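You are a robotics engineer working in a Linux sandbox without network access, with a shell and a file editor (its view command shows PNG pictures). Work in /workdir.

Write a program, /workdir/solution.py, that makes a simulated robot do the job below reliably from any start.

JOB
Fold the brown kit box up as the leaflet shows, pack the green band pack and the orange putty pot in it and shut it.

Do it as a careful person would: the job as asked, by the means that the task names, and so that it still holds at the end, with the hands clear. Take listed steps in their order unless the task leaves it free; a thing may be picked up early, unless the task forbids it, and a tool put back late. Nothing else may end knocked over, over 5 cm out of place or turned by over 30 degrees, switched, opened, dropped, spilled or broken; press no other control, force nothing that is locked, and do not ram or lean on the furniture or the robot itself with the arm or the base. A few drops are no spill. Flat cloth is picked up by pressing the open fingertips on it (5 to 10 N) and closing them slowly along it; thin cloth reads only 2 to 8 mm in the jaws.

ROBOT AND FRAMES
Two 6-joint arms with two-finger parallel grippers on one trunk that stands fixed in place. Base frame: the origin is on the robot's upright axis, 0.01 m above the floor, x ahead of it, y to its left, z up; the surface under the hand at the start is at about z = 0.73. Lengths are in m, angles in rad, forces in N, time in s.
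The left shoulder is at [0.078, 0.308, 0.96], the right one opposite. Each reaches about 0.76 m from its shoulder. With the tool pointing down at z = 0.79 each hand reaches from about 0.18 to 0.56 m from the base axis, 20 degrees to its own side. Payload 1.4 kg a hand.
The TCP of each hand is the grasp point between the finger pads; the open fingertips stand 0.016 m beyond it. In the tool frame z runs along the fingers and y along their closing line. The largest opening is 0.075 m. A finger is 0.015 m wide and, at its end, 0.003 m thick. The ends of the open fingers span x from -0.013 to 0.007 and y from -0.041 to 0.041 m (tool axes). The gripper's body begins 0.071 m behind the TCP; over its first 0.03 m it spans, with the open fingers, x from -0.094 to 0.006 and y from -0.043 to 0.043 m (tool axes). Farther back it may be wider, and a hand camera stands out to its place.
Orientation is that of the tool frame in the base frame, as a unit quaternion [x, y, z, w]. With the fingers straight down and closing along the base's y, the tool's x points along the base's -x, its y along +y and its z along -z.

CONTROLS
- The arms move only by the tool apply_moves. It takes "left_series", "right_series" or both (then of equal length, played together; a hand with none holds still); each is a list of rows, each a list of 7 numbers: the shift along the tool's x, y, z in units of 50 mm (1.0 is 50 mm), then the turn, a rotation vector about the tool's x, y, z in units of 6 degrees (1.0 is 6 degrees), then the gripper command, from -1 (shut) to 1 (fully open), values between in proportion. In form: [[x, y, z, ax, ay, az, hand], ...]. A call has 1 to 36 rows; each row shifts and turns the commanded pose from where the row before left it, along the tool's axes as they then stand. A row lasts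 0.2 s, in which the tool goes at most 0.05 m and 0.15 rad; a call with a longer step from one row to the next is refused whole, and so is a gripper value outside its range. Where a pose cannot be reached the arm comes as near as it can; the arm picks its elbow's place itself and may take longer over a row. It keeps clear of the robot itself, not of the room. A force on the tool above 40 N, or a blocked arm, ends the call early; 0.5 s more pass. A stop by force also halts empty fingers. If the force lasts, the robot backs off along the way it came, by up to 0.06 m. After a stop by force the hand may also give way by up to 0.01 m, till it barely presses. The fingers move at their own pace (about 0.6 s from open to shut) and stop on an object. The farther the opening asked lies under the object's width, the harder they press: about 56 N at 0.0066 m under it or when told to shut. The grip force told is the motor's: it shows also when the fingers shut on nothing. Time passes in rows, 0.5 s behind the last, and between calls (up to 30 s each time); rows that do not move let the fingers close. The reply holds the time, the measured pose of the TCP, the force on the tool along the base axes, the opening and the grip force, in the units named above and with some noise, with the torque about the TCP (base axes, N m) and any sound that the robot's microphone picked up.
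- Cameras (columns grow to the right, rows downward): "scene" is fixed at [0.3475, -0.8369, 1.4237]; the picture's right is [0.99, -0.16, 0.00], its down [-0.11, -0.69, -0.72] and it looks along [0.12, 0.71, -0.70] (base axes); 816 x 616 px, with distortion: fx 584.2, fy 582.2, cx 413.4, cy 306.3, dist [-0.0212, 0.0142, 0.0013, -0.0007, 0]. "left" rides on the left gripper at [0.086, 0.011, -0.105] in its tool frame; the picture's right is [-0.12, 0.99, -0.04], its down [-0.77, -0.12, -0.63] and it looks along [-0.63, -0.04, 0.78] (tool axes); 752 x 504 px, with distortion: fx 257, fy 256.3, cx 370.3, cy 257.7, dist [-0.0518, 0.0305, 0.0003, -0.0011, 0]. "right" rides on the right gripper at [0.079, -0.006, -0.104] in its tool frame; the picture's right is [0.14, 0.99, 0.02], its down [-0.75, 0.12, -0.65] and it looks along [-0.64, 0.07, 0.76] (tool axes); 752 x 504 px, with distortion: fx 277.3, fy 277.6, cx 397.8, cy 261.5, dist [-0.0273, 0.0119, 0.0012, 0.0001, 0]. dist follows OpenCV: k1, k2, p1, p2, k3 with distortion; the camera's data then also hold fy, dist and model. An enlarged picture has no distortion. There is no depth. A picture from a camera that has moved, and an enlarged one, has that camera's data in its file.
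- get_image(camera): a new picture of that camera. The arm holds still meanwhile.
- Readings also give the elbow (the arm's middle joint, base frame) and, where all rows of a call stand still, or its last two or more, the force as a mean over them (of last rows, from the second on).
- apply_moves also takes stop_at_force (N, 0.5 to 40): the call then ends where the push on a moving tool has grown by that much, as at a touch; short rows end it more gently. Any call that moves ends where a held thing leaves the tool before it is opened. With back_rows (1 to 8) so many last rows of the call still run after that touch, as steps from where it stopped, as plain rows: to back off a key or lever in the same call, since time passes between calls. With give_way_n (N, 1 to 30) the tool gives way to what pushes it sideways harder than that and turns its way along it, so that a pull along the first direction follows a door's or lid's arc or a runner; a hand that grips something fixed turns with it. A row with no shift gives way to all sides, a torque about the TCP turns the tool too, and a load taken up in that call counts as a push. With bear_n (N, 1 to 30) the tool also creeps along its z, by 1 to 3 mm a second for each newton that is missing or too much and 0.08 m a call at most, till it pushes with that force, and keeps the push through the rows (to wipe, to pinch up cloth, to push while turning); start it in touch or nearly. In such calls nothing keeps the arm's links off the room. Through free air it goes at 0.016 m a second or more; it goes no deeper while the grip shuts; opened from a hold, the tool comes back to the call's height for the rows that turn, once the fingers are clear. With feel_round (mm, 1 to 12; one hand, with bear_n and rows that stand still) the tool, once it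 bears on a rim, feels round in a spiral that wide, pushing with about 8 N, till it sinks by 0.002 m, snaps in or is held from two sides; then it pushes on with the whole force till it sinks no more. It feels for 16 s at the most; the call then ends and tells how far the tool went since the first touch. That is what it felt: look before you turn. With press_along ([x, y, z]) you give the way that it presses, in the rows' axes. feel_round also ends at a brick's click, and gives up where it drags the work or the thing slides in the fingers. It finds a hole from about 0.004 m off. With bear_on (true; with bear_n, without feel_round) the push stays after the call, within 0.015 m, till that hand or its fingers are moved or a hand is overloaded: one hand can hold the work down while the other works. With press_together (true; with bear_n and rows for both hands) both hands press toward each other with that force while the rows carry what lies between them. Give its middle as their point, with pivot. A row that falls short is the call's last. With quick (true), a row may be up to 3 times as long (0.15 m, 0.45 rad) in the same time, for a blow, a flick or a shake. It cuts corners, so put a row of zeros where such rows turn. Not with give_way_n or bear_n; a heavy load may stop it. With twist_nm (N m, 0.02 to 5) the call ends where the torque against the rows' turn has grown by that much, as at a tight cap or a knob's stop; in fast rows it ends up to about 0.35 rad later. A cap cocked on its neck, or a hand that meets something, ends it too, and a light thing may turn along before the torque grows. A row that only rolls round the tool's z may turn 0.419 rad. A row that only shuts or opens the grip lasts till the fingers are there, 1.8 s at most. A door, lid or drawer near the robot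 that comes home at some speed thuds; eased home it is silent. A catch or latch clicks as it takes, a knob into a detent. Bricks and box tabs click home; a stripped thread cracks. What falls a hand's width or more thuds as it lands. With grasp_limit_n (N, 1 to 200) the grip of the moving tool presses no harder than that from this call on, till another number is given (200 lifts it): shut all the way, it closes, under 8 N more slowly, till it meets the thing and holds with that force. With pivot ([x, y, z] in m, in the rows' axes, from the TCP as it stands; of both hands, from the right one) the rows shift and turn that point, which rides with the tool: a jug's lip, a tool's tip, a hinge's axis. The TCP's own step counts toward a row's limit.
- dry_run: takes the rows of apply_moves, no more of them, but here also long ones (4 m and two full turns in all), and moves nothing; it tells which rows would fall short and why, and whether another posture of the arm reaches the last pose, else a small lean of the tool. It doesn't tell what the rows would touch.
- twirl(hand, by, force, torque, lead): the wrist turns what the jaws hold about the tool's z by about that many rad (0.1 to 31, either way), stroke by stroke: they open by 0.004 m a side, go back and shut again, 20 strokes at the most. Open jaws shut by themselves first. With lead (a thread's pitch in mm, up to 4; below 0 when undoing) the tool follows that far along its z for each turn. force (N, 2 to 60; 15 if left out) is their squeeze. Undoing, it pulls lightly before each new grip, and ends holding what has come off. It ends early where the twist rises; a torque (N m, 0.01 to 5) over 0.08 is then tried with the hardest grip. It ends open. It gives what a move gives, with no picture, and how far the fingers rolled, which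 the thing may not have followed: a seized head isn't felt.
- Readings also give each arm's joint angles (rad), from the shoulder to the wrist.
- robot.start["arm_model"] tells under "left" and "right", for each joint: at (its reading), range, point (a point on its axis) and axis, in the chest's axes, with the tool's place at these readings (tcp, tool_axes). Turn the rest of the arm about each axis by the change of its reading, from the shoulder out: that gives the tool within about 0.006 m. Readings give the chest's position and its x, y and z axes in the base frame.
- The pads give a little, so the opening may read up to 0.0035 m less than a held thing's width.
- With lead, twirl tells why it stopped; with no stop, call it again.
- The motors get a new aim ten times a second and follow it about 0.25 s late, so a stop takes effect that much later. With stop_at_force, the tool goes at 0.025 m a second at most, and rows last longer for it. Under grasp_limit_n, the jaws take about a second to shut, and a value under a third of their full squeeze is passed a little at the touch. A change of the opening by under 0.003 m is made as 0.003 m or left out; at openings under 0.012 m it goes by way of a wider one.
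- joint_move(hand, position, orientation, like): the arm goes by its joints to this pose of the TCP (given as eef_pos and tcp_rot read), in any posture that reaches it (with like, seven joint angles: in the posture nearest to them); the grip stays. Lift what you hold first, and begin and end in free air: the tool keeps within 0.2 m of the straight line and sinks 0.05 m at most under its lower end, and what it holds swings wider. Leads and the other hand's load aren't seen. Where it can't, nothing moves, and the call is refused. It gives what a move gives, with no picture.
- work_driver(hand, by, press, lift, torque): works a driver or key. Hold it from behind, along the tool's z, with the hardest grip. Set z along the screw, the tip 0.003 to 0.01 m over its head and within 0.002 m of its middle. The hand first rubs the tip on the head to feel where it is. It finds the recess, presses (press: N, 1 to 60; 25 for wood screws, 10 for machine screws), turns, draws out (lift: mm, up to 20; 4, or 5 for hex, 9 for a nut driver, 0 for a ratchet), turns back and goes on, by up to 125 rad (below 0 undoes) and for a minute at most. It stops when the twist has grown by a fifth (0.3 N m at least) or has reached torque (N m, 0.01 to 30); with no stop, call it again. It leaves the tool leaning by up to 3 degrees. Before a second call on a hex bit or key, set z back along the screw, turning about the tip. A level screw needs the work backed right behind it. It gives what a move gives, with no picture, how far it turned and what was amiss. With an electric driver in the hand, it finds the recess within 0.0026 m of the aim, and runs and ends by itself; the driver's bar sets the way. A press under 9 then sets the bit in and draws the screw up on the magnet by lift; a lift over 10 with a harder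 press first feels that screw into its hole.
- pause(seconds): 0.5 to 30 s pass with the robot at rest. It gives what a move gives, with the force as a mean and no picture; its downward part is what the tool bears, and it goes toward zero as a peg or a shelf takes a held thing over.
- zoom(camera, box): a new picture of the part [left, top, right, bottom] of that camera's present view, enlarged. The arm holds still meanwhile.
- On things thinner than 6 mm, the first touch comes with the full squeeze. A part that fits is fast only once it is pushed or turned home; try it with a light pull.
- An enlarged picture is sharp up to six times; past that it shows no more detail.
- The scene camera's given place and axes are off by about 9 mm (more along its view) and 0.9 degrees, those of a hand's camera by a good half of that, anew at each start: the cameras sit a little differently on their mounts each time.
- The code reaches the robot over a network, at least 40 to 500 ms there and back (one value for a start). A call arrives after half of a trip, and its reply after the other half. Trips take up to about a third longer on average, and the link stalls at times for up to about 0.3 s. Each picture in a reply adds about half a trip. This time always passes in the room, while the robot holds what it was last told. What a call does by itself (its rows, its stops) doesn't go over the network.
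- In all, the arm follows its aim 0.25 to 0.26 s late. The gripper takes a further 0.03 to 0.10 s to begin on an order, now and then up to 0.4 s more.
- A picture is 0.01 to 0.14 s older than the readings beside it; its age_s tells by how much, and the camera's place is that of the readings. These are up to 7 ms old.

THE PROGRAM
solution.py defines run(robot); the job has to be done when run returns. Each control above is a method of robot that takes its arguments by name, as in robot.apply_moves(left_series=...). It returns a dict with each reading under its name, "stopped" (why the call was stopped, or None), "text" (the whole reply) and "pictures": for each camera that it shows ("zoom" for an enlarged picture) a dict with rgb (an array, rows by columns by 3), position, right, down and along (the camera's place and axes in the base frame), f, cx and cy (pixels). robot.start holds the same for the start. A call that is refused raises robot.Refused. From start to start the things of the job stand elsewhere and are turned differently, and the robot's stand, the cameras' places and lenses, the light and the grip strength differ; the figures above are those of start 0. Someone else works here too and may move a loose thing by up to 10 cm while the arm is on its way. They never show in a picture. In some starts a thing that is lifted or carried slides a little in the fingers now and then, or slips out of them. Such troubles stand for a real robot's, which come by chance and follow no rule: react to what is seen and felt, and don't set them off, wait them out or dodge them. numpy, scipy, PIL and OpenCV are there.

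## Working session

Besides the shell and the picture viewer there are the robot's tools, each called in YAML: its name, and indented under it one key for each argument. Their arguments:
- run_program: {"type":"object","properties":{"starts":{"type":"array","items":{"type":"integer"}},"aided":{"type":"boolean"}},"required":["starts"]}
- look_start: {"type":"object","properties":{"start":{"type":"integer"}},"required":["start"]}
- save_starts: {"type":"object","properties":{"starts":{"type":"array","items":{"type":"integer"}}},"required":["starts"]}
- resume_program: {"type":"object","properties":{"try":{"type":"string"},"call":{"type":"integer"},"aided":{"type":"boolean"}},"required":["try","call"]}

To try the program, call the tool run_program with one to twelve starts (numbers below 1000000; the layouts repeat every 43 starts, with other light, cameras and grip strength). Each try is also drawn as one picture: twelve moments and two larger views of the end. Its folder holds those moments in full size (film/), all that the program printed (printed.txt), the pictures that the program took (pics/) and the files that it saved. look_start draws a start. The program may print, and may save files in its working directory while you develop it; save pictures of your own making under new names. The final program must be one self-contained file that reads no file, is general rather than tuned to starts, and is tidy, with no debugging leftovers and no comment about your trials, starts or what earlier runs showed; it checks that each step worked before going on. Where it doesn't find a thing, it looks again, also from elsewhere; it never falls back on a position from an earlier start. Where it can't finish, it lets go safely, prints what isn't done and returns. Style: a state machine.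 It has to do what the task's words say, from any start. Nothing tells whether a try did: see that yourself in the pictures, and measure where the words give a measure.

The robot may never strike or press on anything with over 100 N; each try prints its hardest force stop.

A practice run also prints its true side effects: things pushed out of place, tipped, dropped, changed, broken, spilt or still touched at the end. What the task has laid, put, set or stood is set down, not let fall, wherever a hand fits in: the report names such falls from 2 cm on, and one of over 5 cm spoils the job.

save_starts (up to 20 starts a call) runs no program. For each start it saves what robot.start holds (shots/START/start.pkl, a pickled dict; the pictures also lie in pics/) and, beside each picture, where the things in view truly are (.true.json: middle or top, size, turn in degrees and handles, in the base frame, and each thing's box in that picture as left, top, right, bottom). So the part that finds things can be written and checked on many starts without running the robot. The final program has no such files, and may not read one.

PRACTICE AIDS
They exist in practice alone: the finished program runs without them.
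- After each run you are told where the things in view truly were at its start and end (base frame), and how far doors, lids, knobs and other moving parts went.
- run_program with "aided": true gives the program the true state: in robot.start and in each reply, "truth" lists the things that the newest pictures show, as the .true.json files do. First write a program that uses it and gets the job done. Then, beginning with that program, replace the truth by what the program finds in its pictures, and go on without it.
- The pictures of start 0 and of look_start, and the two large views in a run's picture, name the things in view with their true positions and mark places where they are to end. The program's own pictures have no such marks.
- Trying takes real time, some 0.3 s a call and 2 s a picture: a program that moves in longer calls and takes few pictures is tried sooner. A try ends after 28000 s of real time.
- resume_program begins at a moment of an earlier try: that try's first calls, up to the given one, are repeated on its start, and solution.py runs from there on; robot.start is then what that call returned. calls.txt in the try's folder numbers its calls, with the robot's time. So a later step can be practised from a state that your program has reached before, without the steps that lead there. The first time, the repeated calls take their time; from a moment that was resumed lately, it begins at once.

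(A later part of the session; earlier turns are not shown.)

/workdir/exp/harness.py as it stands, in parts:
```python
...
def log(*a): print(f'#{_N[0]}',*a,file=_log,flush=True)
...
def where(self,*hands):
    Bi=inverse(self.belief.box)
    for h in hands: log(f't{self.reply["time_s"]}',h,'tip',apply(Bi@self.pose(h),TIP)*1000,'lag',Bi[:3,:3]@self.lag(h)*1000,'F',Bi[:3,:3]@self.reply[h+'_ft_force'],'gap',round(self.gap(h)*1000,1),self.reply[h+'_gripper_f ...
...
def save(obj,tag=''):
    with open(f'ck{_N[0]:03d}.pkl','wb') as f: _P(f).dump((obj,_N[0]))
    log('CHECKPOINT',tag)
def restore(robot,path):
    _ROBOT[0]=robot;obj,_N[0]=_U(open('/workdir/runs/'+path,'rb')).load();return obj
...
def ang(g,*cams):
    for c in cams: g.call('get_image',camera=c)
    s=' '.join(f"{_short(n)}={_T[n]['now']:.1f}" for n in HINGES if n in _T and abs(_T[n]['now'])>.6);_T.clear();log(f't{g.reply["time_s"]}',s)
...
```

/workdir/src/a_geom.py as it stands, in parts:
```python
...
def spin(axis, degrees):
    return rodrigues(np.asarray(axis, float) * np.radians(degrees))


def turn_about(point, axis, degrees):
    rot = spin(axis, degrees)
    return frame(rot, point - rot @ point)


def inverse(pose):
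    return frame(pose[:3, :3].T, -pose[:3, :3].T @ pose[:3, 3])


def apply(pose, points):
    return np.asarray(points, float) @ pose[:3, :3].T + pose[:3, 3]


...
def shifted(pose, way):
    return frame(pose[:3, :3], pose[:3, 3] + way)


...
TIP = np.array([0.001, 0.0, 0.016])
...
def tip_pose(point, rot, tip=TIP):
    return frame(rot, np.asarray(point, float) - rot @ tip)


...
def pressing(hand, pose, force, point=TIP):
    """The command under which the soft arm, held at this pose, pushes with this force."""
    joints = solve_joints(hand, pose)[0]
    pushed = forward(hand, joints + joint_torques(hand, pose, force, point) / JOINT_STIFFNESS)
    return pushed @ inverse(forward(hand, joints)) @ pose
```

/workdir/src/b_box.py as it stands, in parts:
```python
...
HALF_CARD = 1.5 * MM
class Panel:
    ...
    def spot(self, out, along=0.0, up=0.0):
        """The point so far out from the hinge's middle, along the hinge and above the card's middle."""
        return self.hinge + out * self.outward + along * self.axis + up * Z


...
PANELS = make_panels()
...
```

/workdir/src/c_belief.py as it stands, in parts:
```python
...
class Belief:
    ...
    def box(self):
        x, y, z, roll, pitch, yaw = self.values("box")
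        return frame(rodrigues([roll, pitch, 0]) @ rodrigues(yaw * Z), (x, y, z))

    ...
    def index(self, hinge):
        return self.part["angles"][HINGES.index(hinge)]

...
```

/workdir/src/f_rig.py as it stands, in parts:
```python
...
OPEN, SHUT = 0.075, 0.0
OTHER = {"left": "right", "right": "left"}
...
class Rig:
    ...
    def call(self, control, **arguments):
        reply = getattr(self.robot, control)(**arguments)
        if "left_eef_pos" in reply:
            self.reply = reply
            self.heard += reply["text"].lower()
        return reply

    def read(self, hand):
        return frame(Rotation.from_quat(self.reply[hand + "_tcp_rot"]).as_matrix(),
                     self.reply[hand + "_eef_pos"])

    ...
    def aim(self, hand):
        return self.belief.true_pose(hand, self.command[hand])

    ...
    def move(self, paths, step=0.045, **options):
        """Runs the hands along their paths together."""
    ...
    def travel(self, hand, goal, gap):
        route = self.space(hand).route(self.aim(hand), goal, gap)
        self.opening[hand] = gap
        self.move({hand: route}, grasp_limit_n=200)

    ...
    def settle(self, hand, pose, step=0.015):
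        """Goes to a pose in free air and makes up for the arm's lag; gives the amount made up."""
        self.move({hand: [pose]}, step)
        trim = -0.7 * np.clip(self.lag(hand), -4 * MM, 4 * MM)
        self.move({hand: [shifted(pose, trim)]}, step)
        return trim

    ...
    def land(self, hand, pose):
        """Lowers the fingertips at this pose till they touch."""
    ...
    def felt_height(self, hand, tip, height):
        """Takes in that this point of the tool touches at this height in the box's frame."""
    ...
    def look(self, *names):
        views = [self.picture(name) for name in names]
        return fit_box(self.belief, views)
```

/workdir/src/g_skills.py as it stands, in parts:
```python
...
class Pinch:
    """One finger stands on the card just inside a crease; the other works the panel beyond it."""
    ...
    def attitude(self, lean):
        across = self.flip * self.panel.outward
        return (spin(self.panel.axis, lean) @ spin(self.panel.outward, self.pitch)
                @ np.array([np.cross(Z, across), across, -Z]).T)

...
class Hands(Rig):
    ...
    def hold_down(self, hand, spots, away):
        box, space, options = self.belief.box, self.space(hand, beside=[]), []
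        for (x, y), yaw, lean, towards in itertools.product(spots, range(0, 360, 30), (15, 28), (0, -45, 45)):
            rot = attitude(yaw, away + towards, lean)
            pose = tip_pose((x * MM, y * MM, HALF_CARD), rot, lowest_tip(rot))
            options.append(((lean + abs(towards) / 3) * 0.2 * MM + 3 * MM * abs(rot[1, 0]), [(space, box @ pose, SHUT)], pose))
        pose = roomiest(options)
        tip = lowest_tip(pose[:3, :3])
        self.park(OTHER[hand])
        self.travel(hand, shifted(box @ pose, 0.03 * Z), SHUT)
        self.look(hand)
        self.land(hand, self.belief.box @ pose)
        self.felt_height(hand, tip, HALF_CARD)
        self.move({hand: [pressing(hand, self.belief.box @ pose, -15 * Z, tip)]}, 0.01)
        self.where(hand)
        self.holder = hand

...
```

```bash
cd /workdir && sed -i 's/pose, -15 \* Z, tip/pose, -22 * Z, tip/' src/g_skills.py && cat > exp/e12.py <<'EOF'
class Push(Pinch):
    def tip(self): return np.array([0.0015,self.flip*OPEN/2,TIP[2]])
    def point(self,a):
        p=self.panel;R=turn_about(p.hinge,p.axis,a)
        if a>90: return apply(R,p.spot(p.length-.014,self.along,-HALF_CARD))
        return apply(R,p.spot(p.length,self.along,-HALF_CARD))-.014*Z
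    def pose(self,box,a,force=0):
        pose=box@tip_pose(self.point(a),self.attitude(0),self.tip())
        way=box[:3,:3]@spin(self.panel.axis,max(a,65))@Z
        return pressing(self.hand,pose,force*way,self.tip())
    def angle(self,box,pose):
        q=apply(inverse(box)@pose,self.tip());A=np.arange(0,180.)
        return A[np.argmin([np.linalg.norm(self.point(a)-q) for a in A])]
def drive(g,p,goal,force):
    h=p.hand;box=g.belief.box;aim=a=p.angle(box,g.pose(h));s=np.sign(goal-a)
    for i in range(14):
        if (goal-a)*s<2: break
        force=np.clip(force+.15*.7*(aim-a),0,14);aim=a+np.clip(goal-a,-15,15)
        g.move({h:[p.pose(box,aim,force)]},.012);a=p.angle(box,g.pose(h))
    log('goal',goal,'a',a,'force',round(force,1),'n',i);g.where(h,OTHER[h]);ang(g,h)
    return force
def main(robot):
    g=restore(robot,'019_start0/ck031.pkl')
    g.hold_down('left',[(-50,60)],110)
    p=Push('right','far',0.03,1,0);box=g.belief.box;h='right'
    log(p.point(18))
    p0=shifted(p.pose(box,19),box[:3,0]*.006)
    g.travel(h,shifted(p0,.04*Z),OPEN);g.look(h);box=g.belief.box;p0=shifted(p.pose(box,19),box[:3,0]*.006)
    g.settle(h,p0);save(g);g.where(h)
    g.move({h:[p.pose(box,19,8)]},.01);g.where(h,'left');ang(g,h)
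    g.move({h:[p.pose(box,a,8-(a-19)/20) for a in range(20,61,5)]},.01);g.where(h,'left');ang(g,h)
    f=5
    for goal in(85,100,120,145):
        f=drive(g,p,goal,f);a=p.angle(box,g.pose(h))
        g.move({h:[p.pose(box,max(a-50*s,80),f*(1-s)) for s in(.25,.5,.75,1)]+[shifted(p.pose(box,80),box[:3,0]*.03)]},.012);ang(g,h)
        g.move({h:[p.pose(box,80,2)]},.012);f=2
    save(g)
EOF
./mk exp/e12.py
```

```text
(no output)
```

resume_program:
  try: "019_start0"
  call: 31
  aided: true

```text
start 0: the program ran to its end; ended at 133 s after 51 calls; force stops 0; side effects: kit box is still touched; kit box left side is still touched; picture: runs/021_start0/film.png
truly, at the start (base frame, m): brown kit box middle [0.387, -0.178, 0.732], turned -168.0 degrees; green band pack middle [0.556, 0.026, 0.749], turned 94.0 degrees; brown kit box inside top [0.388, -0.18, 0.733], turned -168.0 degrees; orange putty pot middle [0.591, -0.101, 0.752], turned 96.0 degrees; blue lead middle [0.452, 0.393, 0.743]; brown kit box right side middle [0.272, -0.202, 0.732], turned to -0.0 degrees (shut 90.0, open 0.0); red lead middle [0.452, 0.361, 0.743]; brown kit box back wall middle [0.409, -0.284, 0.732], turned to 0.0 degrees (shut 90.0, open 0.0); brown kit box right back ear middle [0.294, -0.307, 0.732], turned to -0.0 degrees (shut 90.0, open 0.0); black lead middle [0.453, 0.33, 0.743]; brown kit box front wall middle [0.366, -0.072, 0.732], turned to 0.1 degrees (shut 90.0, open 0.0); brown kit box right front ear middle [0.25, -0.097, 0.732], turned to 0.1 degrees (shut 90.0, open 0.0); blue plug middle [0.223, 0.39, 0.747], turned 90.0 degrees; red plug middle [0.224, 0.359, 0.747], turned -88.0 degrees; yellow lead middle [0.453, 0.299, 0.743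]; brown kit box wall top middle [0.36, -0.043, 0.732], turned to 0.0 degrees (shut 90.0, open 0.0)
truly, at the end (base frame, m): brown kit box middle [0.383, -0.181, 0.732], turned -169.0 degrees; green band pack middle [0.556, 0.026, 0.749], turned 94.0 degrees; brown kit box inside top [0.383, -0.183, 0.733], turned -169.0 degrees; orange putty pot middle [0.591, -0.101, 0.752], turned 96.0 degrees; brown kit box left side middle [0.475, -0.163, 0.758], turned to 84.7 degrees (shut 90.0, open 0.0); brown kit box front wall middle [0.362, -0.075, 0.732], turned to 0.0 degrees (shut 90.0, open 0.0); brown kit box right front ear middle [0.247, -0.098, 0.732], turned to 0.1 degrees (shut 90.0, open 0.0); brown kit box right side middle [0.267, -0.204, 0.732], turned to 0.0 degrees (shut 90.0, open 0.0); brown kit box left back ear middle [0.496, -0.269, 0.758], turned to -0.1 degrees (shut 90.0, open 0.0); brown kit box wall top middle [0.357, -0.046, 0.732], turned to 0.0 degrees (shut 90.0, open 0.0); brown kit box back wall middle [0.404, -0.287, 0.732], turned to 0.1 degrees (shut 90.0, open 0.0); brown kit box inner wall middle [0.351, -0.017, 0.732], turned to 0.0 degrees (shut 90.0, open 0.0); brown kit box left front ear middle [0.455, -0.058, 0.758], turned to -0.0 degrees (shut 90.0, open 0.0); brown kit box right back ear middle [0.288, -0.309, 0.732], turned to 0.2 degrees (shut 90.0, open 0.0); brown kit box left lid wing middle [0.53, -0.371, 0.732], turned to -0.0 degrees (shut 90.0, open 0.0); brown kit box lid middle [0.424, -0.389, 0.732], turned to 0.3 degrees (shut 90.0, open 0.0)
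truly, parts that move: brown kit box right side turns from 90 (shut) to 0 (open) degrees: -0 at the start, -0 to -0 on the way, 0 at the end; brown kit box back wall turns from 90 (shut) to 0 (open) degrees: 0 at the start, 0 to 0.1 on the way, 0.1 at the end; brown kit box right back ear turns from 90 (shut) to 0 (open) degrees: -0 at the start, -0 to 0.2 on the way, 0.2 at the end; brown kit box front wall turns from 90 (shut) to 0 (open) degrees: 0.1 at the start, 0 to 0.1 on the way, 0 at the end; brown kit box right front ear turns from 90 (shut) to 0 (open) degrees: 0.1 at the start, 0.1 to 0.1 on the way, 0.1 at the end; brown kit box wall top turns from 90 (shut) to 0 (open) degrees: 0 at the start, 0 to 0 on the way, 0 at the end; brown kit box left side turns from 90 (shut) to 0 (open) degrees: 18 at the start, 18 to 133.8 on the way, 84.7 at the end; brown kit box left back ear turns from 90 (shut) to 0 (open) degrees: 0 at the start, -0.1 to 0 on the way, -0.1 at the end
```

```bash
cd /workdir && cat $(./last)/log.txt
```

```text
#31 roomiest 14.1
#35 fit l132/136 box [ 370. -180.  731.] 12.2 d [-14.  -0.  -1.] 0  far=19/18
#41 t86.2 left tip [-51.   53.8   0.8] lag [-2.8  1.2  3.8] F [-2.8  7.   8.7] gap 0.0 41.8 tilt [-4.7 13.8]
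#41 felt 1.5
#42 t87.8 left tip [-54.5  58.   -2.8] lag [  9.7 -20.1  18.4] F [ 1.4 -0.6 25.1] gap 0.0 41.2 tilt [-4.  13.2]
#42 [ 0.1 -0.   0. ]
#44 fit r95/95 box [ 372. -182.  731.] 11.8 d [-12.  -2.  -1.] 0  far=18/18
#46 CHECKPOINT 
#46 t95.1 right tip [110.1 -30.6   1.2] lag [0.4 0.8 2.4] F [-4.8  1.   2. ] gap 74.9 0.0 tilt [ 0.1 -0. ]
#47 t97.0 right tip [ 97.3 -28.7   2.2] lag [42.9 -2.  -0.5] F [7.8 0.1 1. ] gap 74.9 0.0 tilt [ 1.8 -0.3]
#47 t97.0 left tip [-56.6  60.3  -2.7] lag [ 10.1 -19.9  18.5] F [-0.4 -0.6 24.3] gap 0.0 41.3 tilt [-4.4 13.3]
#48 t97.0 far=21.0
#49 t99.8 right tip [ 73.8 -29.9  29.9] lag [29.  -2.3 -0.4] F [ 9.2  0.1 -0.4] gap 74.9 0.2 tilt [ 1.9 -0.4]
#49 t99.8 left tip [-56.7  60.4  -2.7] lag [ 10.  -19.9  18.5] F [-0.4  0.5 24.3] gap 0.0 41.6 tilt [-4.4 13.3]
#50 t99.8 far=61.2
#51 goal 85 a 101.0 force 5.0 n 1
#51 t101.1 right tip [ 48.9 -29.5  35.8] lag [22.2 -0.5 -0.4] F [ 8.1 -0.5  0.2] gap 74.9 0.7 tilt [ 3.2 -0.7]
#51 t101.1 left tip [-56.7  60.4  -2.7] lag [ 10.1 -19.8  18.5] F [-0.5  0.8 24.9] gap 0.0 41.2 tilt [-4.4 13.3]
#52 t101.1 far=90.2
#54 t103.7 far=45.4
#60 goal 100 a 99.0 force 2.3 n 5
#60 t109.8 right tip [ 50.  -30.5  36.2] lag [18.8 -0.   0.8] F [ 4.4 -0.6  2. ] gap 74.9 0.6 tilt [-0.1 -0.3]
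#60 t109.8 left tip [-56.6  60.4  -2.7] lag [ 10.2 -19.8  18.5] F [-0.3  0.4 23.8] gap 0.0 41.3 tilt [-4.5 13.2]
#61 t109.8 far=88.6
#63 t112.4 far=48.4
#69 goal 120 a 122.0 force 3.7 n 5
#69 t118.6 right tip [ 35.8 -30.6  31.7] lag [26.3  0.8  1.7] F [ 5.1  1.5 -0.1] gap 74.9 0.4 tilt [ 0.1 -0.2]
#69 t118.6 left tip [-56.5  60.5  -2.7] lag [ 10.3 -19.7  18.5] F [ 0.4 -0.3 24.4] gap 0.0 41.2 tilt [-4.5 13.2]
#70 t118.6 far=109.7
#72 t121.5 far=58.0
#78 goal 145 a 145.0 force 2.6 n 5
#78 t128.0 right tip [ 25.2 -30.3  21.9] lag [15.9  1.6  1.9] F [4.3 0.2 2.7] gap 74.9 0.0 tilt [ 0.2 -0.1]
#78 t128.0 left tip [-56.3  60.6  -2.7] lag [ 10.4 -19.6  18.5] F [-0.1  0.5 23.4] gap 0.0 40.8 tilt [-4.6 13.1]
#79 t128.0 far=133.8
#81 t131.0 far=69.9
#82 CHECKPOINT 
```

```bash
cd /workdir && sed -n '1,/^def main/p' exp/e12.py | head -n -1 > exp/p0.py && cat > exp/e13.py <<'EOF'
def main(robot):
    g=restore(robot,'021_start0/ck082.pkl')
    p=Push('right','far',0.03,1,0);h='right';g.belief.mean[:2]-=g.belief.box[:2,0]*.007;box=g.belief.box;f=2
    for goal,wait in((134,20),(150,0),(165,0),(178,0)):
        f=drive(g,p,goal,f);a=p.angle(box,g.pose(h))
        if wait: g.call('pause',seconds=wait)
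        g.move({h:[p.pose(box,a+(80-a)*s,min(f,3)*(1-s)) for s in(.1,.2,.35,.5,.75,1)]+[shifted(p.pose(box,80),box[:3,0]*.03)]},.012);ang(g,h)
        g.move({h:[p.pose(box,80,1)]},.012);f=1
    save(g)
EOF
./mk exp/p0.py exp/e13.py
```

```text
(no output)
```

resume_program:
  try: "021_start0"
  call: 82
  aided: true

```text
start 0: the program ran to its end; ended at 216 s after 63 calls; force stops 0; side effects: kit box is still touched; picture: runs/022_start0/film.png
truly, at the start (base frame, m): brown kit box middle [0.387, -0.178, 0.732], turned -168.0 degrees; green band pack middle [0.556, 0.026, 0.749], turned 94.0 degrees; brown kit box inside top [0.388, -0.18, 0.733], turned -168.0 degrees; orange putty pot middle [0.591, -0.101, 0.752], turned 96.0 degrees; blue lead middle [0.452, 0.393, 0.743]; brown kit box right side middle [0.272, -0.202, 0.732], turned to -0.0 degrees (shut 90.0, open 0.0); red lead middle [0.452, 0.361, 0.743]; brown kit box back wall middle [0.409, -0.284, 0.732], turned to 0.0 degrees (shut 90.0, open 0.0); brown kit box right back ear middle [0.294, -0.307, 0.732], turned to -0.0 degrees (shut 90.0, open 0.0); black lead middle [0.453, 0.33, 0.743]; brown kit box front wall middle [0.366, -0.072, 0.732], turned to 0.1 degrees (shut 90.0, open 0.0); brown kit box right front ear middle [0.25, -0.097, 0.732], turned to 0.1 degrees (shut 90.0, open 0.0); blue plug middle [0.223, 0.39, 0.747], turned 90.0 degrees; red plug middle [0.224, 0.359, 0.747], turned -88.0 degrees; yellow lead middle [0.453, 0.299, 0.743]; brown kit box wall top middle [0.36, -0.043, 0.732], turned to 0.0 degrees (shut 90.0, open 0.0)
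truly, at the end (base frame, m): brown kit box middle [0.383, -0.181, 0.732], turned -169.0 degrees; green band pack middle [0.556, 0.026, 0.749], turned 94.0 degrees; brown kit box inside top [0.383, -0.183, 0.733], turned -169.0 degrees; orange putty pot middle [0.591, -0.101, 0.752], turned 96.0 degrees; brown kit box left side middle [0.471, -0.164, 0.758], turned to 94.4 degrees (shut 90.0, open 0.0); brown kit box front wall middle [0.362, -0.075, 0.732], turned to 0.0 degrees (shut 90.0, open 0.0); brown kit box right front ear middle [0.247, -0.098, 0.732], turned to 0.1 degrees (shut 90.0, open 0.0); brown kit box right side middle [0.267, -0.204, 0.732], turned to 0.0 degrees (shut 90.0, open 0.0); brown kit box left back ear middle [0.508, -0.26, 0.759], turned to -39.6 degrees (shut 90.0, open 0.0); brown kit box wall top middle [0.357, -0.046, 0.732], turned to 0.0 degrees (shut 90.0, open 0.0); brown kit box back wall middle [0.403, -0.288, 0.732], turned to 0.1 degrees (shut 90.0, open 0.0); brown kit box inner wall middle [0.351, -0.017, 0.732], turned to 0.0 degrees (shut 90.0, open 0.0); brown kit box right back ear middle [0.287, -0.309, 0.732], turned to 0.2 degrees (shut 90.0, open 0.0); brown kit box lid middle [0.423, -0.389, 0.732], turned to 0.4 degrees (shut 90.0, open 0.0); brown kit box left lid wing middle [0.529, -0.372, 0.732], turned to -0.0 degrees (shut 90.0, open 0.0); kit goods board middle [0.57, -0.02, 0.735], turned -80.0 degrees
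truly, parts that move: brown kit box right side turns from 90 (shut) to 0 (open) degrees: -0 at the start, -0 to -0 on the way, 0 at the end; brown kit box back wall turns from 90 (shut) to 0 (open) degrees: 0 at the start, 0 to 0.1 on the way, 0.1 at the end; brown kit box right back ear turns from 90 (shut) to 0 (open) degrees: -0 at the start, -0 to 0.2 on the way, 0.2 at the end; brown kit box front wall turns from 90 (shut) to 0 (open) degrees: 0.1 at the start, 0 to 0.1 on the way, 0 at the end; brown kit box right front ear turns from 90 (shut) to 0 (open) degrees: 0.1 at the start, 0.1 to 0.1 on the way, 0.1 at the end; brown kit box wall top turns from 90 (shut) to 0 (open) degrees: 0 at the start, 0 to 0 on the way, 0 at the end; brown kit box left side turns from 90 (shut) to 0 (open) degrees: 18 at the start, 18 to 160.3 on the way, 94.4 at the end; brown kit box left back ear turns from 90 (shut) to 0 (open) degrees: 0 at the start, -73.7 to 0 on the way, -39.6 at the end
```

```bash
cd /workdir && grep -v "left tip" $(./last)/log.txt
```

```text
#87 goal 134 a 134.0 force 2.3 n 5
#87 t137.4 right tip [ 31.  -28.9  25.8] lag [17.2  2.6  0.2] F [ 6.1 -0.6 -1. ] gap 74.9 0.6 tilt [-0.2 -0.5]
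#88 t137.4 far=131.1
#91 t161.4 far=77.1
#105 goal 150 a 149.0 force 7.1 n 13
#105 t174.9 right tip [ 23.6 -30.   19.9] lag [38.   4.6  5.9] F [5.5 0.5 8.2] gap 74.9 0.2 tilt [-0.4 -0.5]
#106 t174.9 far=141.4 ffe=-13.6 fbe=-13.6
#108 t178.2 far=82.8 ffe=-1.2 fbe=-1.2
#123 goal 165 a 162.0 force 10.7 n 13
#123 t192.8 right tip [ 20.7 -29.1  11.8] lag [39.7  8.9  9.2] F [ 3.  -1.3 18.7] gap 74.9 0.1 tilt [-0.5 -0.7]
#124 t192.8 far=148.3 ffe=-32.8 fbe=-32.7
#126 t196.3 far=87.4 ffe=-13.9 fbe=-13.9
#141 goal 178 a 170.0 force 10.9 n 13
#141 t210.7 right tip [ 19.1 -27.2   7.4] lag [22.2 11.7 12.9] F [-2.9  0.1 23.9] gap 74.9 0.0 tilt [-0.3 -1.4]
#142 t210.7 far=160.2 ffe=-76.0 fbe=-73.7
#144 t214.1 far=94.4 ffe=-40.6 fbe=-39.6
#145 CHECKPOINT 
```

```bash
cd /workdir && cat > exp/e14.py <<'EOF'
def prise(g,h,name,along,rot,tip,gap,H=7):
    p=PANELS[name]
    def pose(a,out=0,f=0,down=0):
        box=g.belief.box;R=turn_about(p.hinge,p.axis,a)
        P=box@tip_pose(apply(R,p.spot(p.length+out,along,-HALF_CARD)),rot,tip)
        return pressing(h,P,-f*(box@R)[:3,:3]@p.outward+(box@R)[:3,2]*a*.05*(f>0)-down*Z,tip)
    g.travel(h,shifted(pose(0,.007),.03*Z),gap);g.look(h)
    g.land(h,pose(0,.007));g.felt_height(h,tip,-HALF_CARD)
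    g.move({h:[pose(0,.007,0,3),pose(0,0,H+1,3)]},.01);g.where(h)
    for a in(10,25,45):
        g.move({h:[pose(x,0,H) for x in np.linspace(max(a-16,0),a,5)]},.01);g.where(h);ang(g,h)
    g.call('pause',seconds=3);g.where(OTHER[h])
    g.move({h:[pose(45,.01),shifted(pose(45,.01),.03*Z)]},.015);g.look(h);save(g)
def main(robot):
    g=restore(robot,'016_start0/ck015.pkl')
    g.hold_down('left',[(0,75)],90);save(g)
    p=Pinch('right','far',0,1,0)
    prise(g,'right','far',.02,p.attitude(-6),np.array([.0015,OPEN/2,.016]),OPEN)
    prise(g,'right','near',-.05,attitude(0),np.array([-.004,0,.016]),SHUT) if 0 else None
    p=Pinch('right','near',0,-1,0)
    prise(g,'right','near',-.04,p.attitude(-6),np.array([.0015,-OPEN/2,.016]),OPEN)
EOF
./mk exp/e14.py
```

```text
(no output)
```

resume_program:
  try: "016_start0"
  call: 15
  aided: true

```text
start 0: the program ran to its end; ended at 68 s after 11 calls; force stops 0; side effects: kit box is still touched; picture: runs/023_start0/film.png
truly, at the start (base frame, m): brown kit box middle [0.387, -0.178, 0.732], turned -168.0 degrees; green band pack middle [0.556, 0.026, 0.749], turned 94.0 degrees; brown kit box inside top [0.388, -0.18, 0.733], turned -168.0 degrees; orange putty pot middle [0.591, -0.101, 0.752], turned 96.0 degrees; blue lead middle [0.452, 0.393, 0.743]; brown kit box right side middle [0.272, -0.202, 0.732], turned to -0.0 degrees (shut 90.0, open 0.0); red lead middle [0.452, 0.361, 0.743]; brown kit box back wall middle [0.409, -0.284, 0.732], turned to 0.0 degrees (shut 90.0, open 0.0); brown kit box right back ear middle [0.294, -0.307, 0.732], turned to -0.0 degrees (shut 90.0, open 0.0); black lead middle [0.453, 0.33, 0.743]; brown kit box front wall middle [0.366, -0.072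, 0.732], turned to 0.1 degrees (shut 90.0, open 0.0); brown kit box right front ear middle [0.25, -0.097, 0.732], turned to 0.1 degrees (shut 90.0, open 0.0); blue plug middle [0.223, 0.39, 0.747], turned 90.0 degrees; red plug middle [0.224, 0.359, 0.747], turned -88.0 degrees; yellow lead middle [0.453, 0.299, 0.743]; brown kit box wall top middle [0.36, -0.043, 0.732], turned to 0.0 degrees (shut 90.0, open 0.0)
truly, at the end (base frame, m): brown kit box middle [0.388, -0.178, 0.732], turned -168.0 degrees; green band pack middle [0.556, 0.026, 0.749], turned 94.0 degrees; brown kit box inside top [0.388, -0.18, 0.733], turned -168.0 degrees; orange putty pot middle [0.591, -0.101, 0.752], turned 96.0 degrees; brown kit box front wall middle [0.366, -0.072, 0.732], turned to 0.1 degrees (shut 90.0, open 0.0); brown kit box wall top middle [0.36, -0.043, 0.732], turned to 0.0 degrees (shut 90.0, open 0.0); brown kit box inner wall middle [0.354, -0.014, 0.732], turned to 0.0 degrees (shut 90.0, open 0.0); brown kit box left side middle [0.503, -0.154, 0.732], turned to 0.0 degrees (shut 90.0, open 0.0); brown kit box left back ear middle [0.525, -0.26, 0.732], turned to -0.0 degrees (shut 90.0, open 0.0); brown kit box left front ear middle [0.481, -0.049, 0.732], turned to 0.0 degrees (shut 90.0, open 0.0); brown kit box right front ear middle [0.25, -0.097, 0.732], turned to 0.1 degrees (shut 90.0, open 0.0); brown kit box right side middle [0.272, -0.202, 0.732], turned to 0.0 degrees (shut 90.0, open 0.0); brown kit box back wall middle [0.409, -0.284, 0.732], turned to 0.0 degrees (shut 90.0, open 0.0); brown kit box left lid wing middle [0.536, -0.367, 0.732], turned to -0.0 degrees (shut 90.0, open 0.0); kit goods board middle [0.57, -0.02, 0.735], turned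 -80.0 degrees; brown kit box right back ear middle [0.294, -0.308, 0.732], turned to -0.0 degrees (shut 90.0, open 0.0)
truly, parts that move: brown kit box right side turns from 90 (shut) to 0 (open) degrees: -0 at the start, -0 to -0 on the way, 0 at the end; brown kit box back wall turns from 90 (shut) to 0 (open) degrees: 0 at the start, 0 to 0 on the way, 0 at the end; brown kit box right back ear turns from 90 (shut) to 0 (open) degrees: -0 at the start, -0 to -0 on the way, -0 at the end; brown kit box front wall turns from 90 (shut) to 0 (open) degrees: 0.1 at the start, 0.1 to 0.1 on the way, 0.1 at the end; brown kit box right front ear turns from 90 (shut) to 0 (open) degrees: 0.1 at the start, 0.1 to 0.1 on the way, 0.1 at the end; brown kit box wall top turns from 90 (shut) to 0 (open) degrees: 0 at the start, 0 to 0 on the way, 0 at the end; brown kit box left side turns from 90 (shut) to 0 (open) degrees: -0 at the start, -0 to -0 on the way, 0 at the end; brown kit box left front ear turns from 90 (shut) to 0 (open) degrees: 0 at the start, 0 to 0 on the way, 0 at the end
```

```bash
cd /workdir && cat $(./last)/log.txt
```

```text
#15 roomiest 17.0
#19 fit l145/148 box [ 375. -179.  732.] 11.9 d [-12.  -1.   0.] 0  
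#24 t60.5 left tip [ 0.4 74.4  1. ] lag [-0.9  2.   3.9] F [-4.   6.6  7.2] gap 0.0 42.9 tilt [ 0.2 14.6]
#24 felt -0.0
#25 t62.4 left tip [-1.9 80.7 -5. ] lag [ -5.6 -36.8  24.8] F [-0.2  0.4 24.8] gap 0.0 42.6 tilt [ 0.5 13.6]
#25 CHECKPOINT 
#26 TEXT None ['right hand out of reach, approached as far as the arm can: row 23 (row 23: the arm would meet the other arm; short by 0.015 m and 0.017 rad)', 'the left forearm leant on something, up to 10 N']
#26 Traceback (most recent call last):
  File "solution.py", line 1211, in run
    try: main(robot)
         ~~~~^^^^^^^
  File "solution.py", line 1242, in main
    prise(g,'right','far',.02,p.attitude(-6),np.array([.0015,OPEN/2,.016]),OPEN)
    ~~~~~^^^^^^^^^^^^^^^^^^^^^^^^^^^^^^^^^^^^^^^^^^^^^^^^^^^^^^^^^^^^^^^^^^^^^^^
  File "solution.py", line 1231, in prise
    g.travel(h,shifted(pose(0,.007),.03*Z),gap);g.look(h)
    ~~~~~~~~^^^^^^^^^^^^^^^^^^^^^^^^^^^^^^^^^^^
  File "solution.py", line 882, in travel
    self.move({hand: route}, grasp_limit_n=200)
    ~~~~~~~~~^^^^^^^^^^^^^^^^^^^^^^^^^^^^^^^^^^
  File "solution.py", line 858, in move
    raise Trouble("a move was cut short")
<run_path>.Trouble: a move was cut short
```

```bash
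cd /workdir && python3 - <<'EOF'
s=open('exp/e14.py').read()
s=s[:s.index('def main')]+'''def main(robot):
    g=restore(robot,'016_start0/ck015.pkl')
    g.hold_down('left',[(-50,60)],110);save(g)
    p=Pinch('right','far',0,1,0)
    prise(g,'right','far',.03,p.attitude(-6),np.array([.0015,OPEN/2,.016]),OPEN)
    prise(g,'right','far wing',0,attitude(0),np.array([.007,0,.016]),SHUT)
'''
open('exp/e14.py','w').write(s)
EOF
./mk exp/e14.py
```

```text
(no output)
```

resume_program:
  try: "016_start0"
  call: 15
  aided: true

```text
start 0: the program ran to its end; ended at 96 s after 33 calls; force stops 0; side effects: kit box is still touched; picture: runs/024_start0/film.png
truly, at the start (base frame, m): brown kit box middle [0.387, -0.178, 0.732], turned -168.0 degrees; green band pack middle [0.556, 0.026, 0.749], turned 94.0 degrees; brown kit box inside top [0.388, -0.18, 0.733], turned -168.0 degrees; orange putty pot middle [0.591, -0.101, 0.752], turned 96.0 degrees; blue lead middle [0.452, 0.393, 0.743]; brown kit box right side middle [0.272, -0.202, 0.732], turned to -0.0 degrees (shut 90.0, open 0.0); red lead middle [0.452, 0.361, 0.743]; brown kit box back wall middle [0.409, -0.284, 0.732], turned to 0.0 degrees (shut 90.0, open 0.0); brown kit box right back ear middle [0.294, -0.307, 0.732], turned to -0.0 degrees (shut 90.0, open 0.0); black lead middle [0.453, 0.33, 0.743]; brown kit box front wall middle [0.366, -0.072, 0.732], turned to 0.1 degrees (shut 90.0, open 0.0); brown kit box right front ear middle [0.25, -0.097, 0.732], turned to 0.1 degrees (shut 90.0, open 0.0); blue plug middle [0.223, 0.39, 0.747], turned 90.0 degrees; red plug middle [0.224, 0.359, 0.747], turned -88.0 degrees; yellow lead middle [0.453, 0.299, 0.743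]; brown kit box wall top middle [0.36, -0.043, 0.732], turned to 0.0 degrees (shut 90.0, open 0.0)
truly, at the end (base frame, m): brown kit box middle [0.381, -0.184, 0.732], turned -173.0 degrees; green band pack middle [0.556, 0.026, 0.749], turned 94.0 degrees; brown kit box inside top [0.381, -0.186, 0.733], turned -173.0 degrees; orange putty pot middle [0.591, -0.101, 0.752], turned 96.0 degrees; brown kit box left lid wing middle [0.515, -0.383, 0.732], turned to -0.0 degrees (shut 90.0, open 0.0); brown kit box front wall middle [0.367, -0.077, 0.732], turned to 0.0 degrees (shut 90.0, open 0.0); brown kit box right front ear middle [0.25, -0.093, 0.732], turned to 0.1 degrees (shut 90.0, open 0.0); brown kit box right side middle [0.264, -0.199, 0.732], turned to 0.0 degrees (shut 90.0, open 0.0); brown kit box left back ear middle [0.512, -0.276, 0.733], turned to 0.0 degrees (shut 90.0, open 0.0); brown kit box wall top middle [0.363, -0.047, 0.732], turned to 0.0 degrees (shut 90.0, open 0.0); brown kit box inner wall middle [0.36, -0.018, 0.732], turned to 0.0 degrees (shut 90.0, open 0.0); brown kit box lid middle [0.408, -0.394, 0.732], turned to 0.4 degrees (shut 90.0, open 0.0); brown kit box back wall middle [0.395, -0.292, 0.732], turned to 0.0 degrees (shut 90.0, open 0.0); brown kit box right back ear middle [0.278, -0.306, 0.732], turned to 0.0 degrees (shut 90.0, open 0.0); brown kit box left front ear middle [0.484, -0.062, 0.733], turned to 0.0 degrees (shut 90.0, open 0.0); brown kit box left side middle [0.498, -0.169, 0.733], turned to 2.4 degrees (shut 90.0, open 0.0)
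truly, parts that move: brown kit box right side turns from 90 (shut) to 0 (open) degrees: -0 at the start, -0 to -0 on the way, 0 at the end; brown kit box back wall turns from 90 (shut) to 0 (open) degrees: 0 at the start, 0 to 0 on the way, 0 at the end; brown kit box right back ear turns from 90 (shut) to 0 (open) degrees: -0 at the start, -0 to -0 on the way, 0 at the end; brown kit box front wall turns from 90 (shut) to 0 (open) degrees: 0.1 at the start, 0 to 0.1 on the way, 0 at the end; brown kit box right front ear turns from 90 (shut) to 0 (open) degrees: 0.1 at the start, 0.1 to 0.1 on the way, 0.1 at the end; brown kit box wall top turns from 90 (shut) to 0 (open) degrees: 0 at the start, 0 to 0 on the way, 0 at the end; brown kit box left side turns from 90 (shut) to 0 (open) degrees: -0 at the start, -0 to 13.4 on the way, 2.4 at the end; brown kit box left front ear turns from 90 (shut) to 0 (open) degrees: 0 at the start, 0 to 0 on the way, 0 at the end
```

```bash
cd /workdir && cat $(./last)/log.txt
```

```text
#15 roomiest 14.5
#19 fit l150/155 box [ 374. -177.  732.] 12.0 d [-13.   1.   0.] 0  
#25 t62.4 left tip [-52.6  54.8   0.7] lag [-1.7  1.5  4.2] F [-2.9  8.1  7.3] gap 0.0 43.1 tilt [-4.8 13.6]
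#25 felt 1.3
#26 t64.0 left tip [-55.6  60.1  -3.7] lag [ 21.4 -23.5  20.7] F [-1.   2.  24.3] gap 0.0 42.8 tilt [-4.1 12.7]
#26 CHECKPOINT 
#28 fit r104/104 box [ 375. -179.  733.] 12.0 d [-12.  -1.   1.] 0  
#35 t76.6 right tip [114.3 -30.1  -1.6] lag [0.4 1.1 3.8] F [ 1.6 -0.   8.1] gap 74.9 0.1 tilt [ 5.9 -0.4]
#35 felt 3.4
#36 t78.9 right tip [ 99.2 -29.6   1.3] lag [55.4  3.1 -3.3] F [12.5 -0.9  5. ] gap 74.9 0.2 tilt [ 7.3 -0.2]
#37 t80.5 right tip [ 96.6 -33.3   5.8] lag [43.8 -2.4 -8.6] F [11.2 -0.9 -3.3] gap 74.9 0.2 tilt [7.8 0.8]
#38 t80.5 far=1.6
#39 t82.5 right tip [ 92.4 -37.   17.4] lag [43.3 -5.2 -9.1] F [12.4 -1.8 -5.4] gap 74.9 0.4 tilt [8. 2.]
#40 t82.5 far=13.4
#41 t84.5 right tip [ 44.1 -33.5  38.8] lag [ 3.  -1.1 -3.6] F [ 5.4 -0.9 -1.9] gap 74.9 0.1 tilt [16.9  1.3]
#42 t84.5 far=2.4
#43 t88.4 left tip [-61.6  64.3  -4. ] lag [ 18.8 -23.7  20.5] F [-0.5  1.  24.5] gap 0.0 43.0 tilt [-3.4 12.7]
#45 fit r133/133 box [ 370. -184.  732.] 8.0 d [-11.   0.  -0.] 1  far=3/2
#45 CHECKPOINT 
#47 fit r90/100 box [ 383. -203.  734.] 7.4 d [  2. -19.   2.] 0  far=3/2
#48 TEXT None ["right hand out of reach, approached as far as the arm can: row 1 (row 1: the arm can't take that pose from this posture; short by 0.005 m and 0.0 rad)"]
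#48 Traceback (most recent call last):
  File "solution.py", line 1211, in run
    try: main(robot)
         ~~~~^^^^^^^
  File "solution.py", line 1243, in main
    prise(g,'right','far wing',0,attitude(0),np.array([.007,0,.016]),SHUT)
    ~~~~~^^^^^^^^^^^^^^^^^^^^^^^^^^^^^^^^^^^^^^^^^^^^^^^^^^^^^^^^^^^^^^^^^
  File "solution.py", line 1232, in prise
    g.land(h,pose(0,.007));g.felt_height(h,tip,-HALF_CARD)
    ~~~~~~^^^^^^^^^^^^^^^^
  File "solution.py", line 901, in land
    trim = self.settle(hand, shifted(pose, 6 * MM * Z)) * [1, 1, 0]
           ~~~~~~~~~~~^^^^^^^^^^^^^^^^^^^^^^^^^^^^^^^^^
  File "solution.py", line 891, in settle
    self.move({hand: [pose]}, step)
    ~~~~~~~~~^^^^^^^^^^^^^^^^^^^^^^
  File "solution.py", line 858, in move
    raise Trouble("a move was cut short")
<run_path>.Trouble: a move was cut short
```

```bash
cd /workdir && cat > exp/e14.py <<'EOF'
def prise(g,h,name,along,rot,tip,gap,H=7,top=40):
    p=PANELS[name]
    def pose(a,out=0,f=0,down=0):
        box=g.belief.box;R=turn_about(p.hinge,p.axis,a)
        P=box@tip_pose(apply(R,p.spot(p.length+out,along,-HALF_CARD)),rot,tip)
        return pressing(h,P,-f*(box@R)[:3,:3]@p.outward+(box@R)[:3,2]*min(a*.2,2.5)*(f>0)-down*Z,tip)
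    g.travel(h,shifted(pose(0,.007),.03*Z),gap);g.look(h)
    g.land(h,pose(0,.007));g.felt_height(h,tip,-HALF_CARD)
    o=OTHER[h];rest=g.aim(o);brace=pressing(o,rest,g.belief.box[:3,:3]@p.outward*H*.6)
    g.move({h:[pose(0,.007,0,3),pose(0,0,H+1,3)],o:[rest,brace]},.01);g.where(h,o)
    g.move({h:[pose(x,0,H) for x in np.linspace(0,top,6)[1:]]},.03);g.where(h);ang(g,h)
    g.call('pause',seconds=3);g.where(h,o);ang(g,h)
    g.move({h:[pose(top,.01),shifted(pose(top,.01),.03*Z)],o:[rest]},.015);g.look(h);save(g)
def main(robot):
    g=restore(robot,'024_start0/ck026.pkl')
    p=Pinch('right','far',0,1,0)
    prise(g,'right','far',-.01,p.attitude(-4),np.array([.0015,OPEN/2,.016]),OPEN,9)
EOF
./mk exp/e14.py
```

```text
(no output)
```

resume_program:
  try: "024_start0"
  call: 26
  aided: true

```text
start 0: the program ran to its end; ended at 87 s after 16 calls; force stops 0; side effects: kit box is still touched; picture: runs/025_start0/film.png
truly, at the start (base frame, m): brown kit box middle [0.387, -0.178, 0.732], turned -168.0 degrees; green band pack middle [0.556, 0.026, 0.749], turned 94.0 degrees; brown kit box inside top [0.388, -0.18, 0.733], turned -168.0 degrees; orange putty pot middle [0.591, -0.101, 0.752], turned 96.0 degrees; blue lead middle [0.452, 0.393, 0.743]; brown kit box right side middle [0.272, -0.202, 0.732], turned to -0.0 degrees (shut 90.0, open 0.0); red lead middle [0.452, 0.361, 0.743]; brown kit box back wall middle [0.409, -0.284, 0.732], turned to 0.0 degrees (shut 90.0, open 0.0); brown kit box right back ear middle [0.294, -0.307, 0.732], turned to -0.0 degrees (shut 90.0, open 0.0); black lead middle [0.453, 0.33, 0.743]; brown kit box front wall middle [0.366, -0.072, 0.732], turned to 0.1 degrees (shut 90.0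, open 0.0); brown kit box right front ear middle [0.25, -0.097, 0.732], turned to 0.1 degrees (shut 90.0, open 0.0); blue plug middle [0.223, 0.39, 0.747], turned 90.0 degrees; red plug middle [0.224, 0.359, 0.747], turned -88.0 degrees; yellow lead middle [0.453, 0.299, 0.743]; brown kit box wall top middle [0.36, -0.043, 0.732], turned to 0.0 degrees (shut 90.0, open 0.0)
truly, at the end (base frame, m): brown kit box middle [0.384, -0.182, 0.732], turned -171.0 degrees; brown kit box inside top [0.384, -0.184, 0.733], turned -171.0 degrees; orange putty pot middle [0.591, -0.101, 0.752], turned 96.0 degrees; brown kit box front wall middle [0.367, -0.075, 0.732], turned to 0.1 degrees (shut 90.0, open 0.0); brown kit box left side middle [0.5, -0.163, 0.737], turned to 12.0 degrees (shut 90.0, open 0.0); brown kit box right front ear middle [0.251, -0.095, 0.732], turned to 0.1 degrees (shut 90.0, open 0.0); brown kit box right side middle [0.267, -0.201, 0.732], turned to 0.0 degrees (shut 90.0, open 0.0); brown kit box wall top middle [0.362, -0.046, 0.732], turned to 0.0 degrees (shut 90.0, open 0.0); brown kit box left front ear middle [0.483, -0.057, 0.737], turned to 0.0 degrees (shut 90.0, open 0.0); brown kit box inner wall middle [0.358, -0.016, 0.732], turned to 0.0 degrees (shut 90.0, open 0.0); brown kit box left back ear middle [0.517, -0.269, 0.737], turned to 0.0 degrees (shut 90.0, open 0.0); kit goods board middle [0.57, -0.02, 0.735], turned -80.0 degrees; brown kit box back wall middle [0.401, -0.289, 0.732], turned to -0.0 degrees (shut 90.0, open 0.0); brown kit box right back ear middle [0.285, -0.307, 0.732], turned to 0.0 degrees (shut 90.0, open 0.0); brown kit box left lid wing middle [0.524, -0.377, 0.732], turned to -0.0 degrees (shut 90.0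, open 0.0); brown kit box lid middle [0.418, -0.391, 0.732], turned to 0.5 degrees (shut 90.0, open 0.0)
truly, parts that move: brown kit box right side turns from 90 (shut) to 0 (open) degrees: -0 at the start, -0 to -0 on the way, 0 at the end; brown kit box back wall turns from 90 (shut) to 0 (open) degrees: 0 at the start, 0 to 0 on the way, -0 at the end; brown kit box right back ear turns from 90 (shut) to 0 (open) degrees: -0 at the start, -0 to -0 on the way, 0 at the end; brown kit box front wall turns from 90 (shut) to 0 (open) degrees: 0.1 at the start, 0.1 to 0.1 on the way, 0.1 at the end; brown kit box right front ear turns from 90 (shut) to 0 (open) degrees: 0.1 at the start, 0.1 to 0.1 on the way, 0.1 at the end; brown kit box wall top turns from 90 (shut) to 0 (open) degrees: 0 at the start, 0 to 0 on the way, 0 at the end; brown kit box left side turns from 90 (shut) to 0 (open) degrees: -0 at the start, -0 to 29.7 on the way, 12 at the end; brown kit box left front ear turns from 90 (shut) to 0 (open) degrees: 0 at the start, 0 to 0 on the way, 0 at the end
```

```bash
cd /workdir && cat $(./last)/log.txt
```

```text
#28 fit r97/99 box [ 375. -178.  733.] 11.8 d [-12.   0.   1.] 0  
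#35 t76.4 right tip [110.3   8.8  -2.4] lag [-3.5 -1.6  4. ] F [-1.  -0.5  6.9] gap 74.9 0.0 tilt [4.9 0.1]
#35 felt 3.6
#36 t78.9 right tip [96.5 10.6 -0.7] lag [68.6  6.3 -4.7] F [13.4  1.4  5. ] gap 74.9 0.6 tilt [ 5.9 -0.2]
#36 t78.9 left tip [-55.8  61.1  -1.9] lag [  1.3 -21.1  18.2] F [-6.1  0.1 24.6] gap 0.0 42.8 tilt [-5.5 13.3]
#37 t80.6 right tip [89.9  4.6 27.1] lag [62.6  0.8 -7.9] F [13.4  0.3 -1.7] gap 74.9 0.2 tilt [5.2 1.1]
#38 t80.6 far=29.4
#39 t84.5 right tip [89.1  4.5 28. ] lag [61.8  0.6 -7. ] F [13.3 -0.4 -1.1] gap 74.9 0.1 tilt [5.2 1.1]
#39 t84.5 left tip [-57.   60.8  -2.4] lag [  0.1 -21.5  17.7] F [-5.3  0.7 24.8] gap 0.0 42.9 tilt [-5.3 13.2]
#40 t84.5 far=29.7
#42 fit r114/115 box [ 373. -181.  731.] 9.6 d [-11.   1.  -1.] 1  far=12/12
#42 CHECKPOINT 
```

```bash
cd /workdir && ls runs/021_start0/pics/*.png | tr '\n' ' '; ls runs/022_start0/film; cat montage.py | head -20
```

```text
runs/021_start0/pics/044_zoom.png runs/021_start0/pics/050_left.png runs/021_start0/pics/061_right.png runs/021_start0/pics/065_right.png runs/021_start0/pics/068_right.png runs/021_start0/pics/070_right.png runs/021_start0/pics/072_right.png runs/021_start0/pics/080_right.png runs/021_start0/pics/083_right.png runs/021_start0/pics/091_right.png runs/021_start0/pics/093_right.png runs/021_start0/pics/101_right.png runs/021_start0/pics/103_right.png 00_64s.png
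01_78s.png
02_84s.png
03_100s.png
04_105s.png
05_119s.png
06_125s.png
07_158s.png
08_167s.png
09_188s.png
10_199s.png
11_216s.png
import sys
from PIL import Image, ImageDraw
def montage(files,out,cols=3,w=640,labels=None):
    ims=[Image.open(f).convert('RGB') if isinstance(f,str) else f for f in files]
    h=int(w*ims[0].height/ims[0].width)
    rows=(len(ims)+cols-1)//cols
    M=Image.new('RGB',(cols*w,rows*h))
    for i,im in enumerate(ims):
        im=im.resize((w,h),Image.LANCZOS)
        d=ImageDraw.Draw(im); d.text((3,3),labels[i] if labels else (files[i][-40:] if isinstance(files[i],str) else str(i)),fill=(255,255,0))
        M.paste(im,((i%cols)*w,(i//cols)*h))
    M.save(out)
if __name__=='__main__':
    montage(sys.argv[4:],sys.argv[1],int(sys.argv[2]),int(sys.argv[3]))
```

```bash
cd /workdir && python3 montage.py tmp/m.png 2 750 runs/021_start0/pics/{061,068,072}_right.png runs/022_start0/film/11_216s.png
```

```text
(no output)
```

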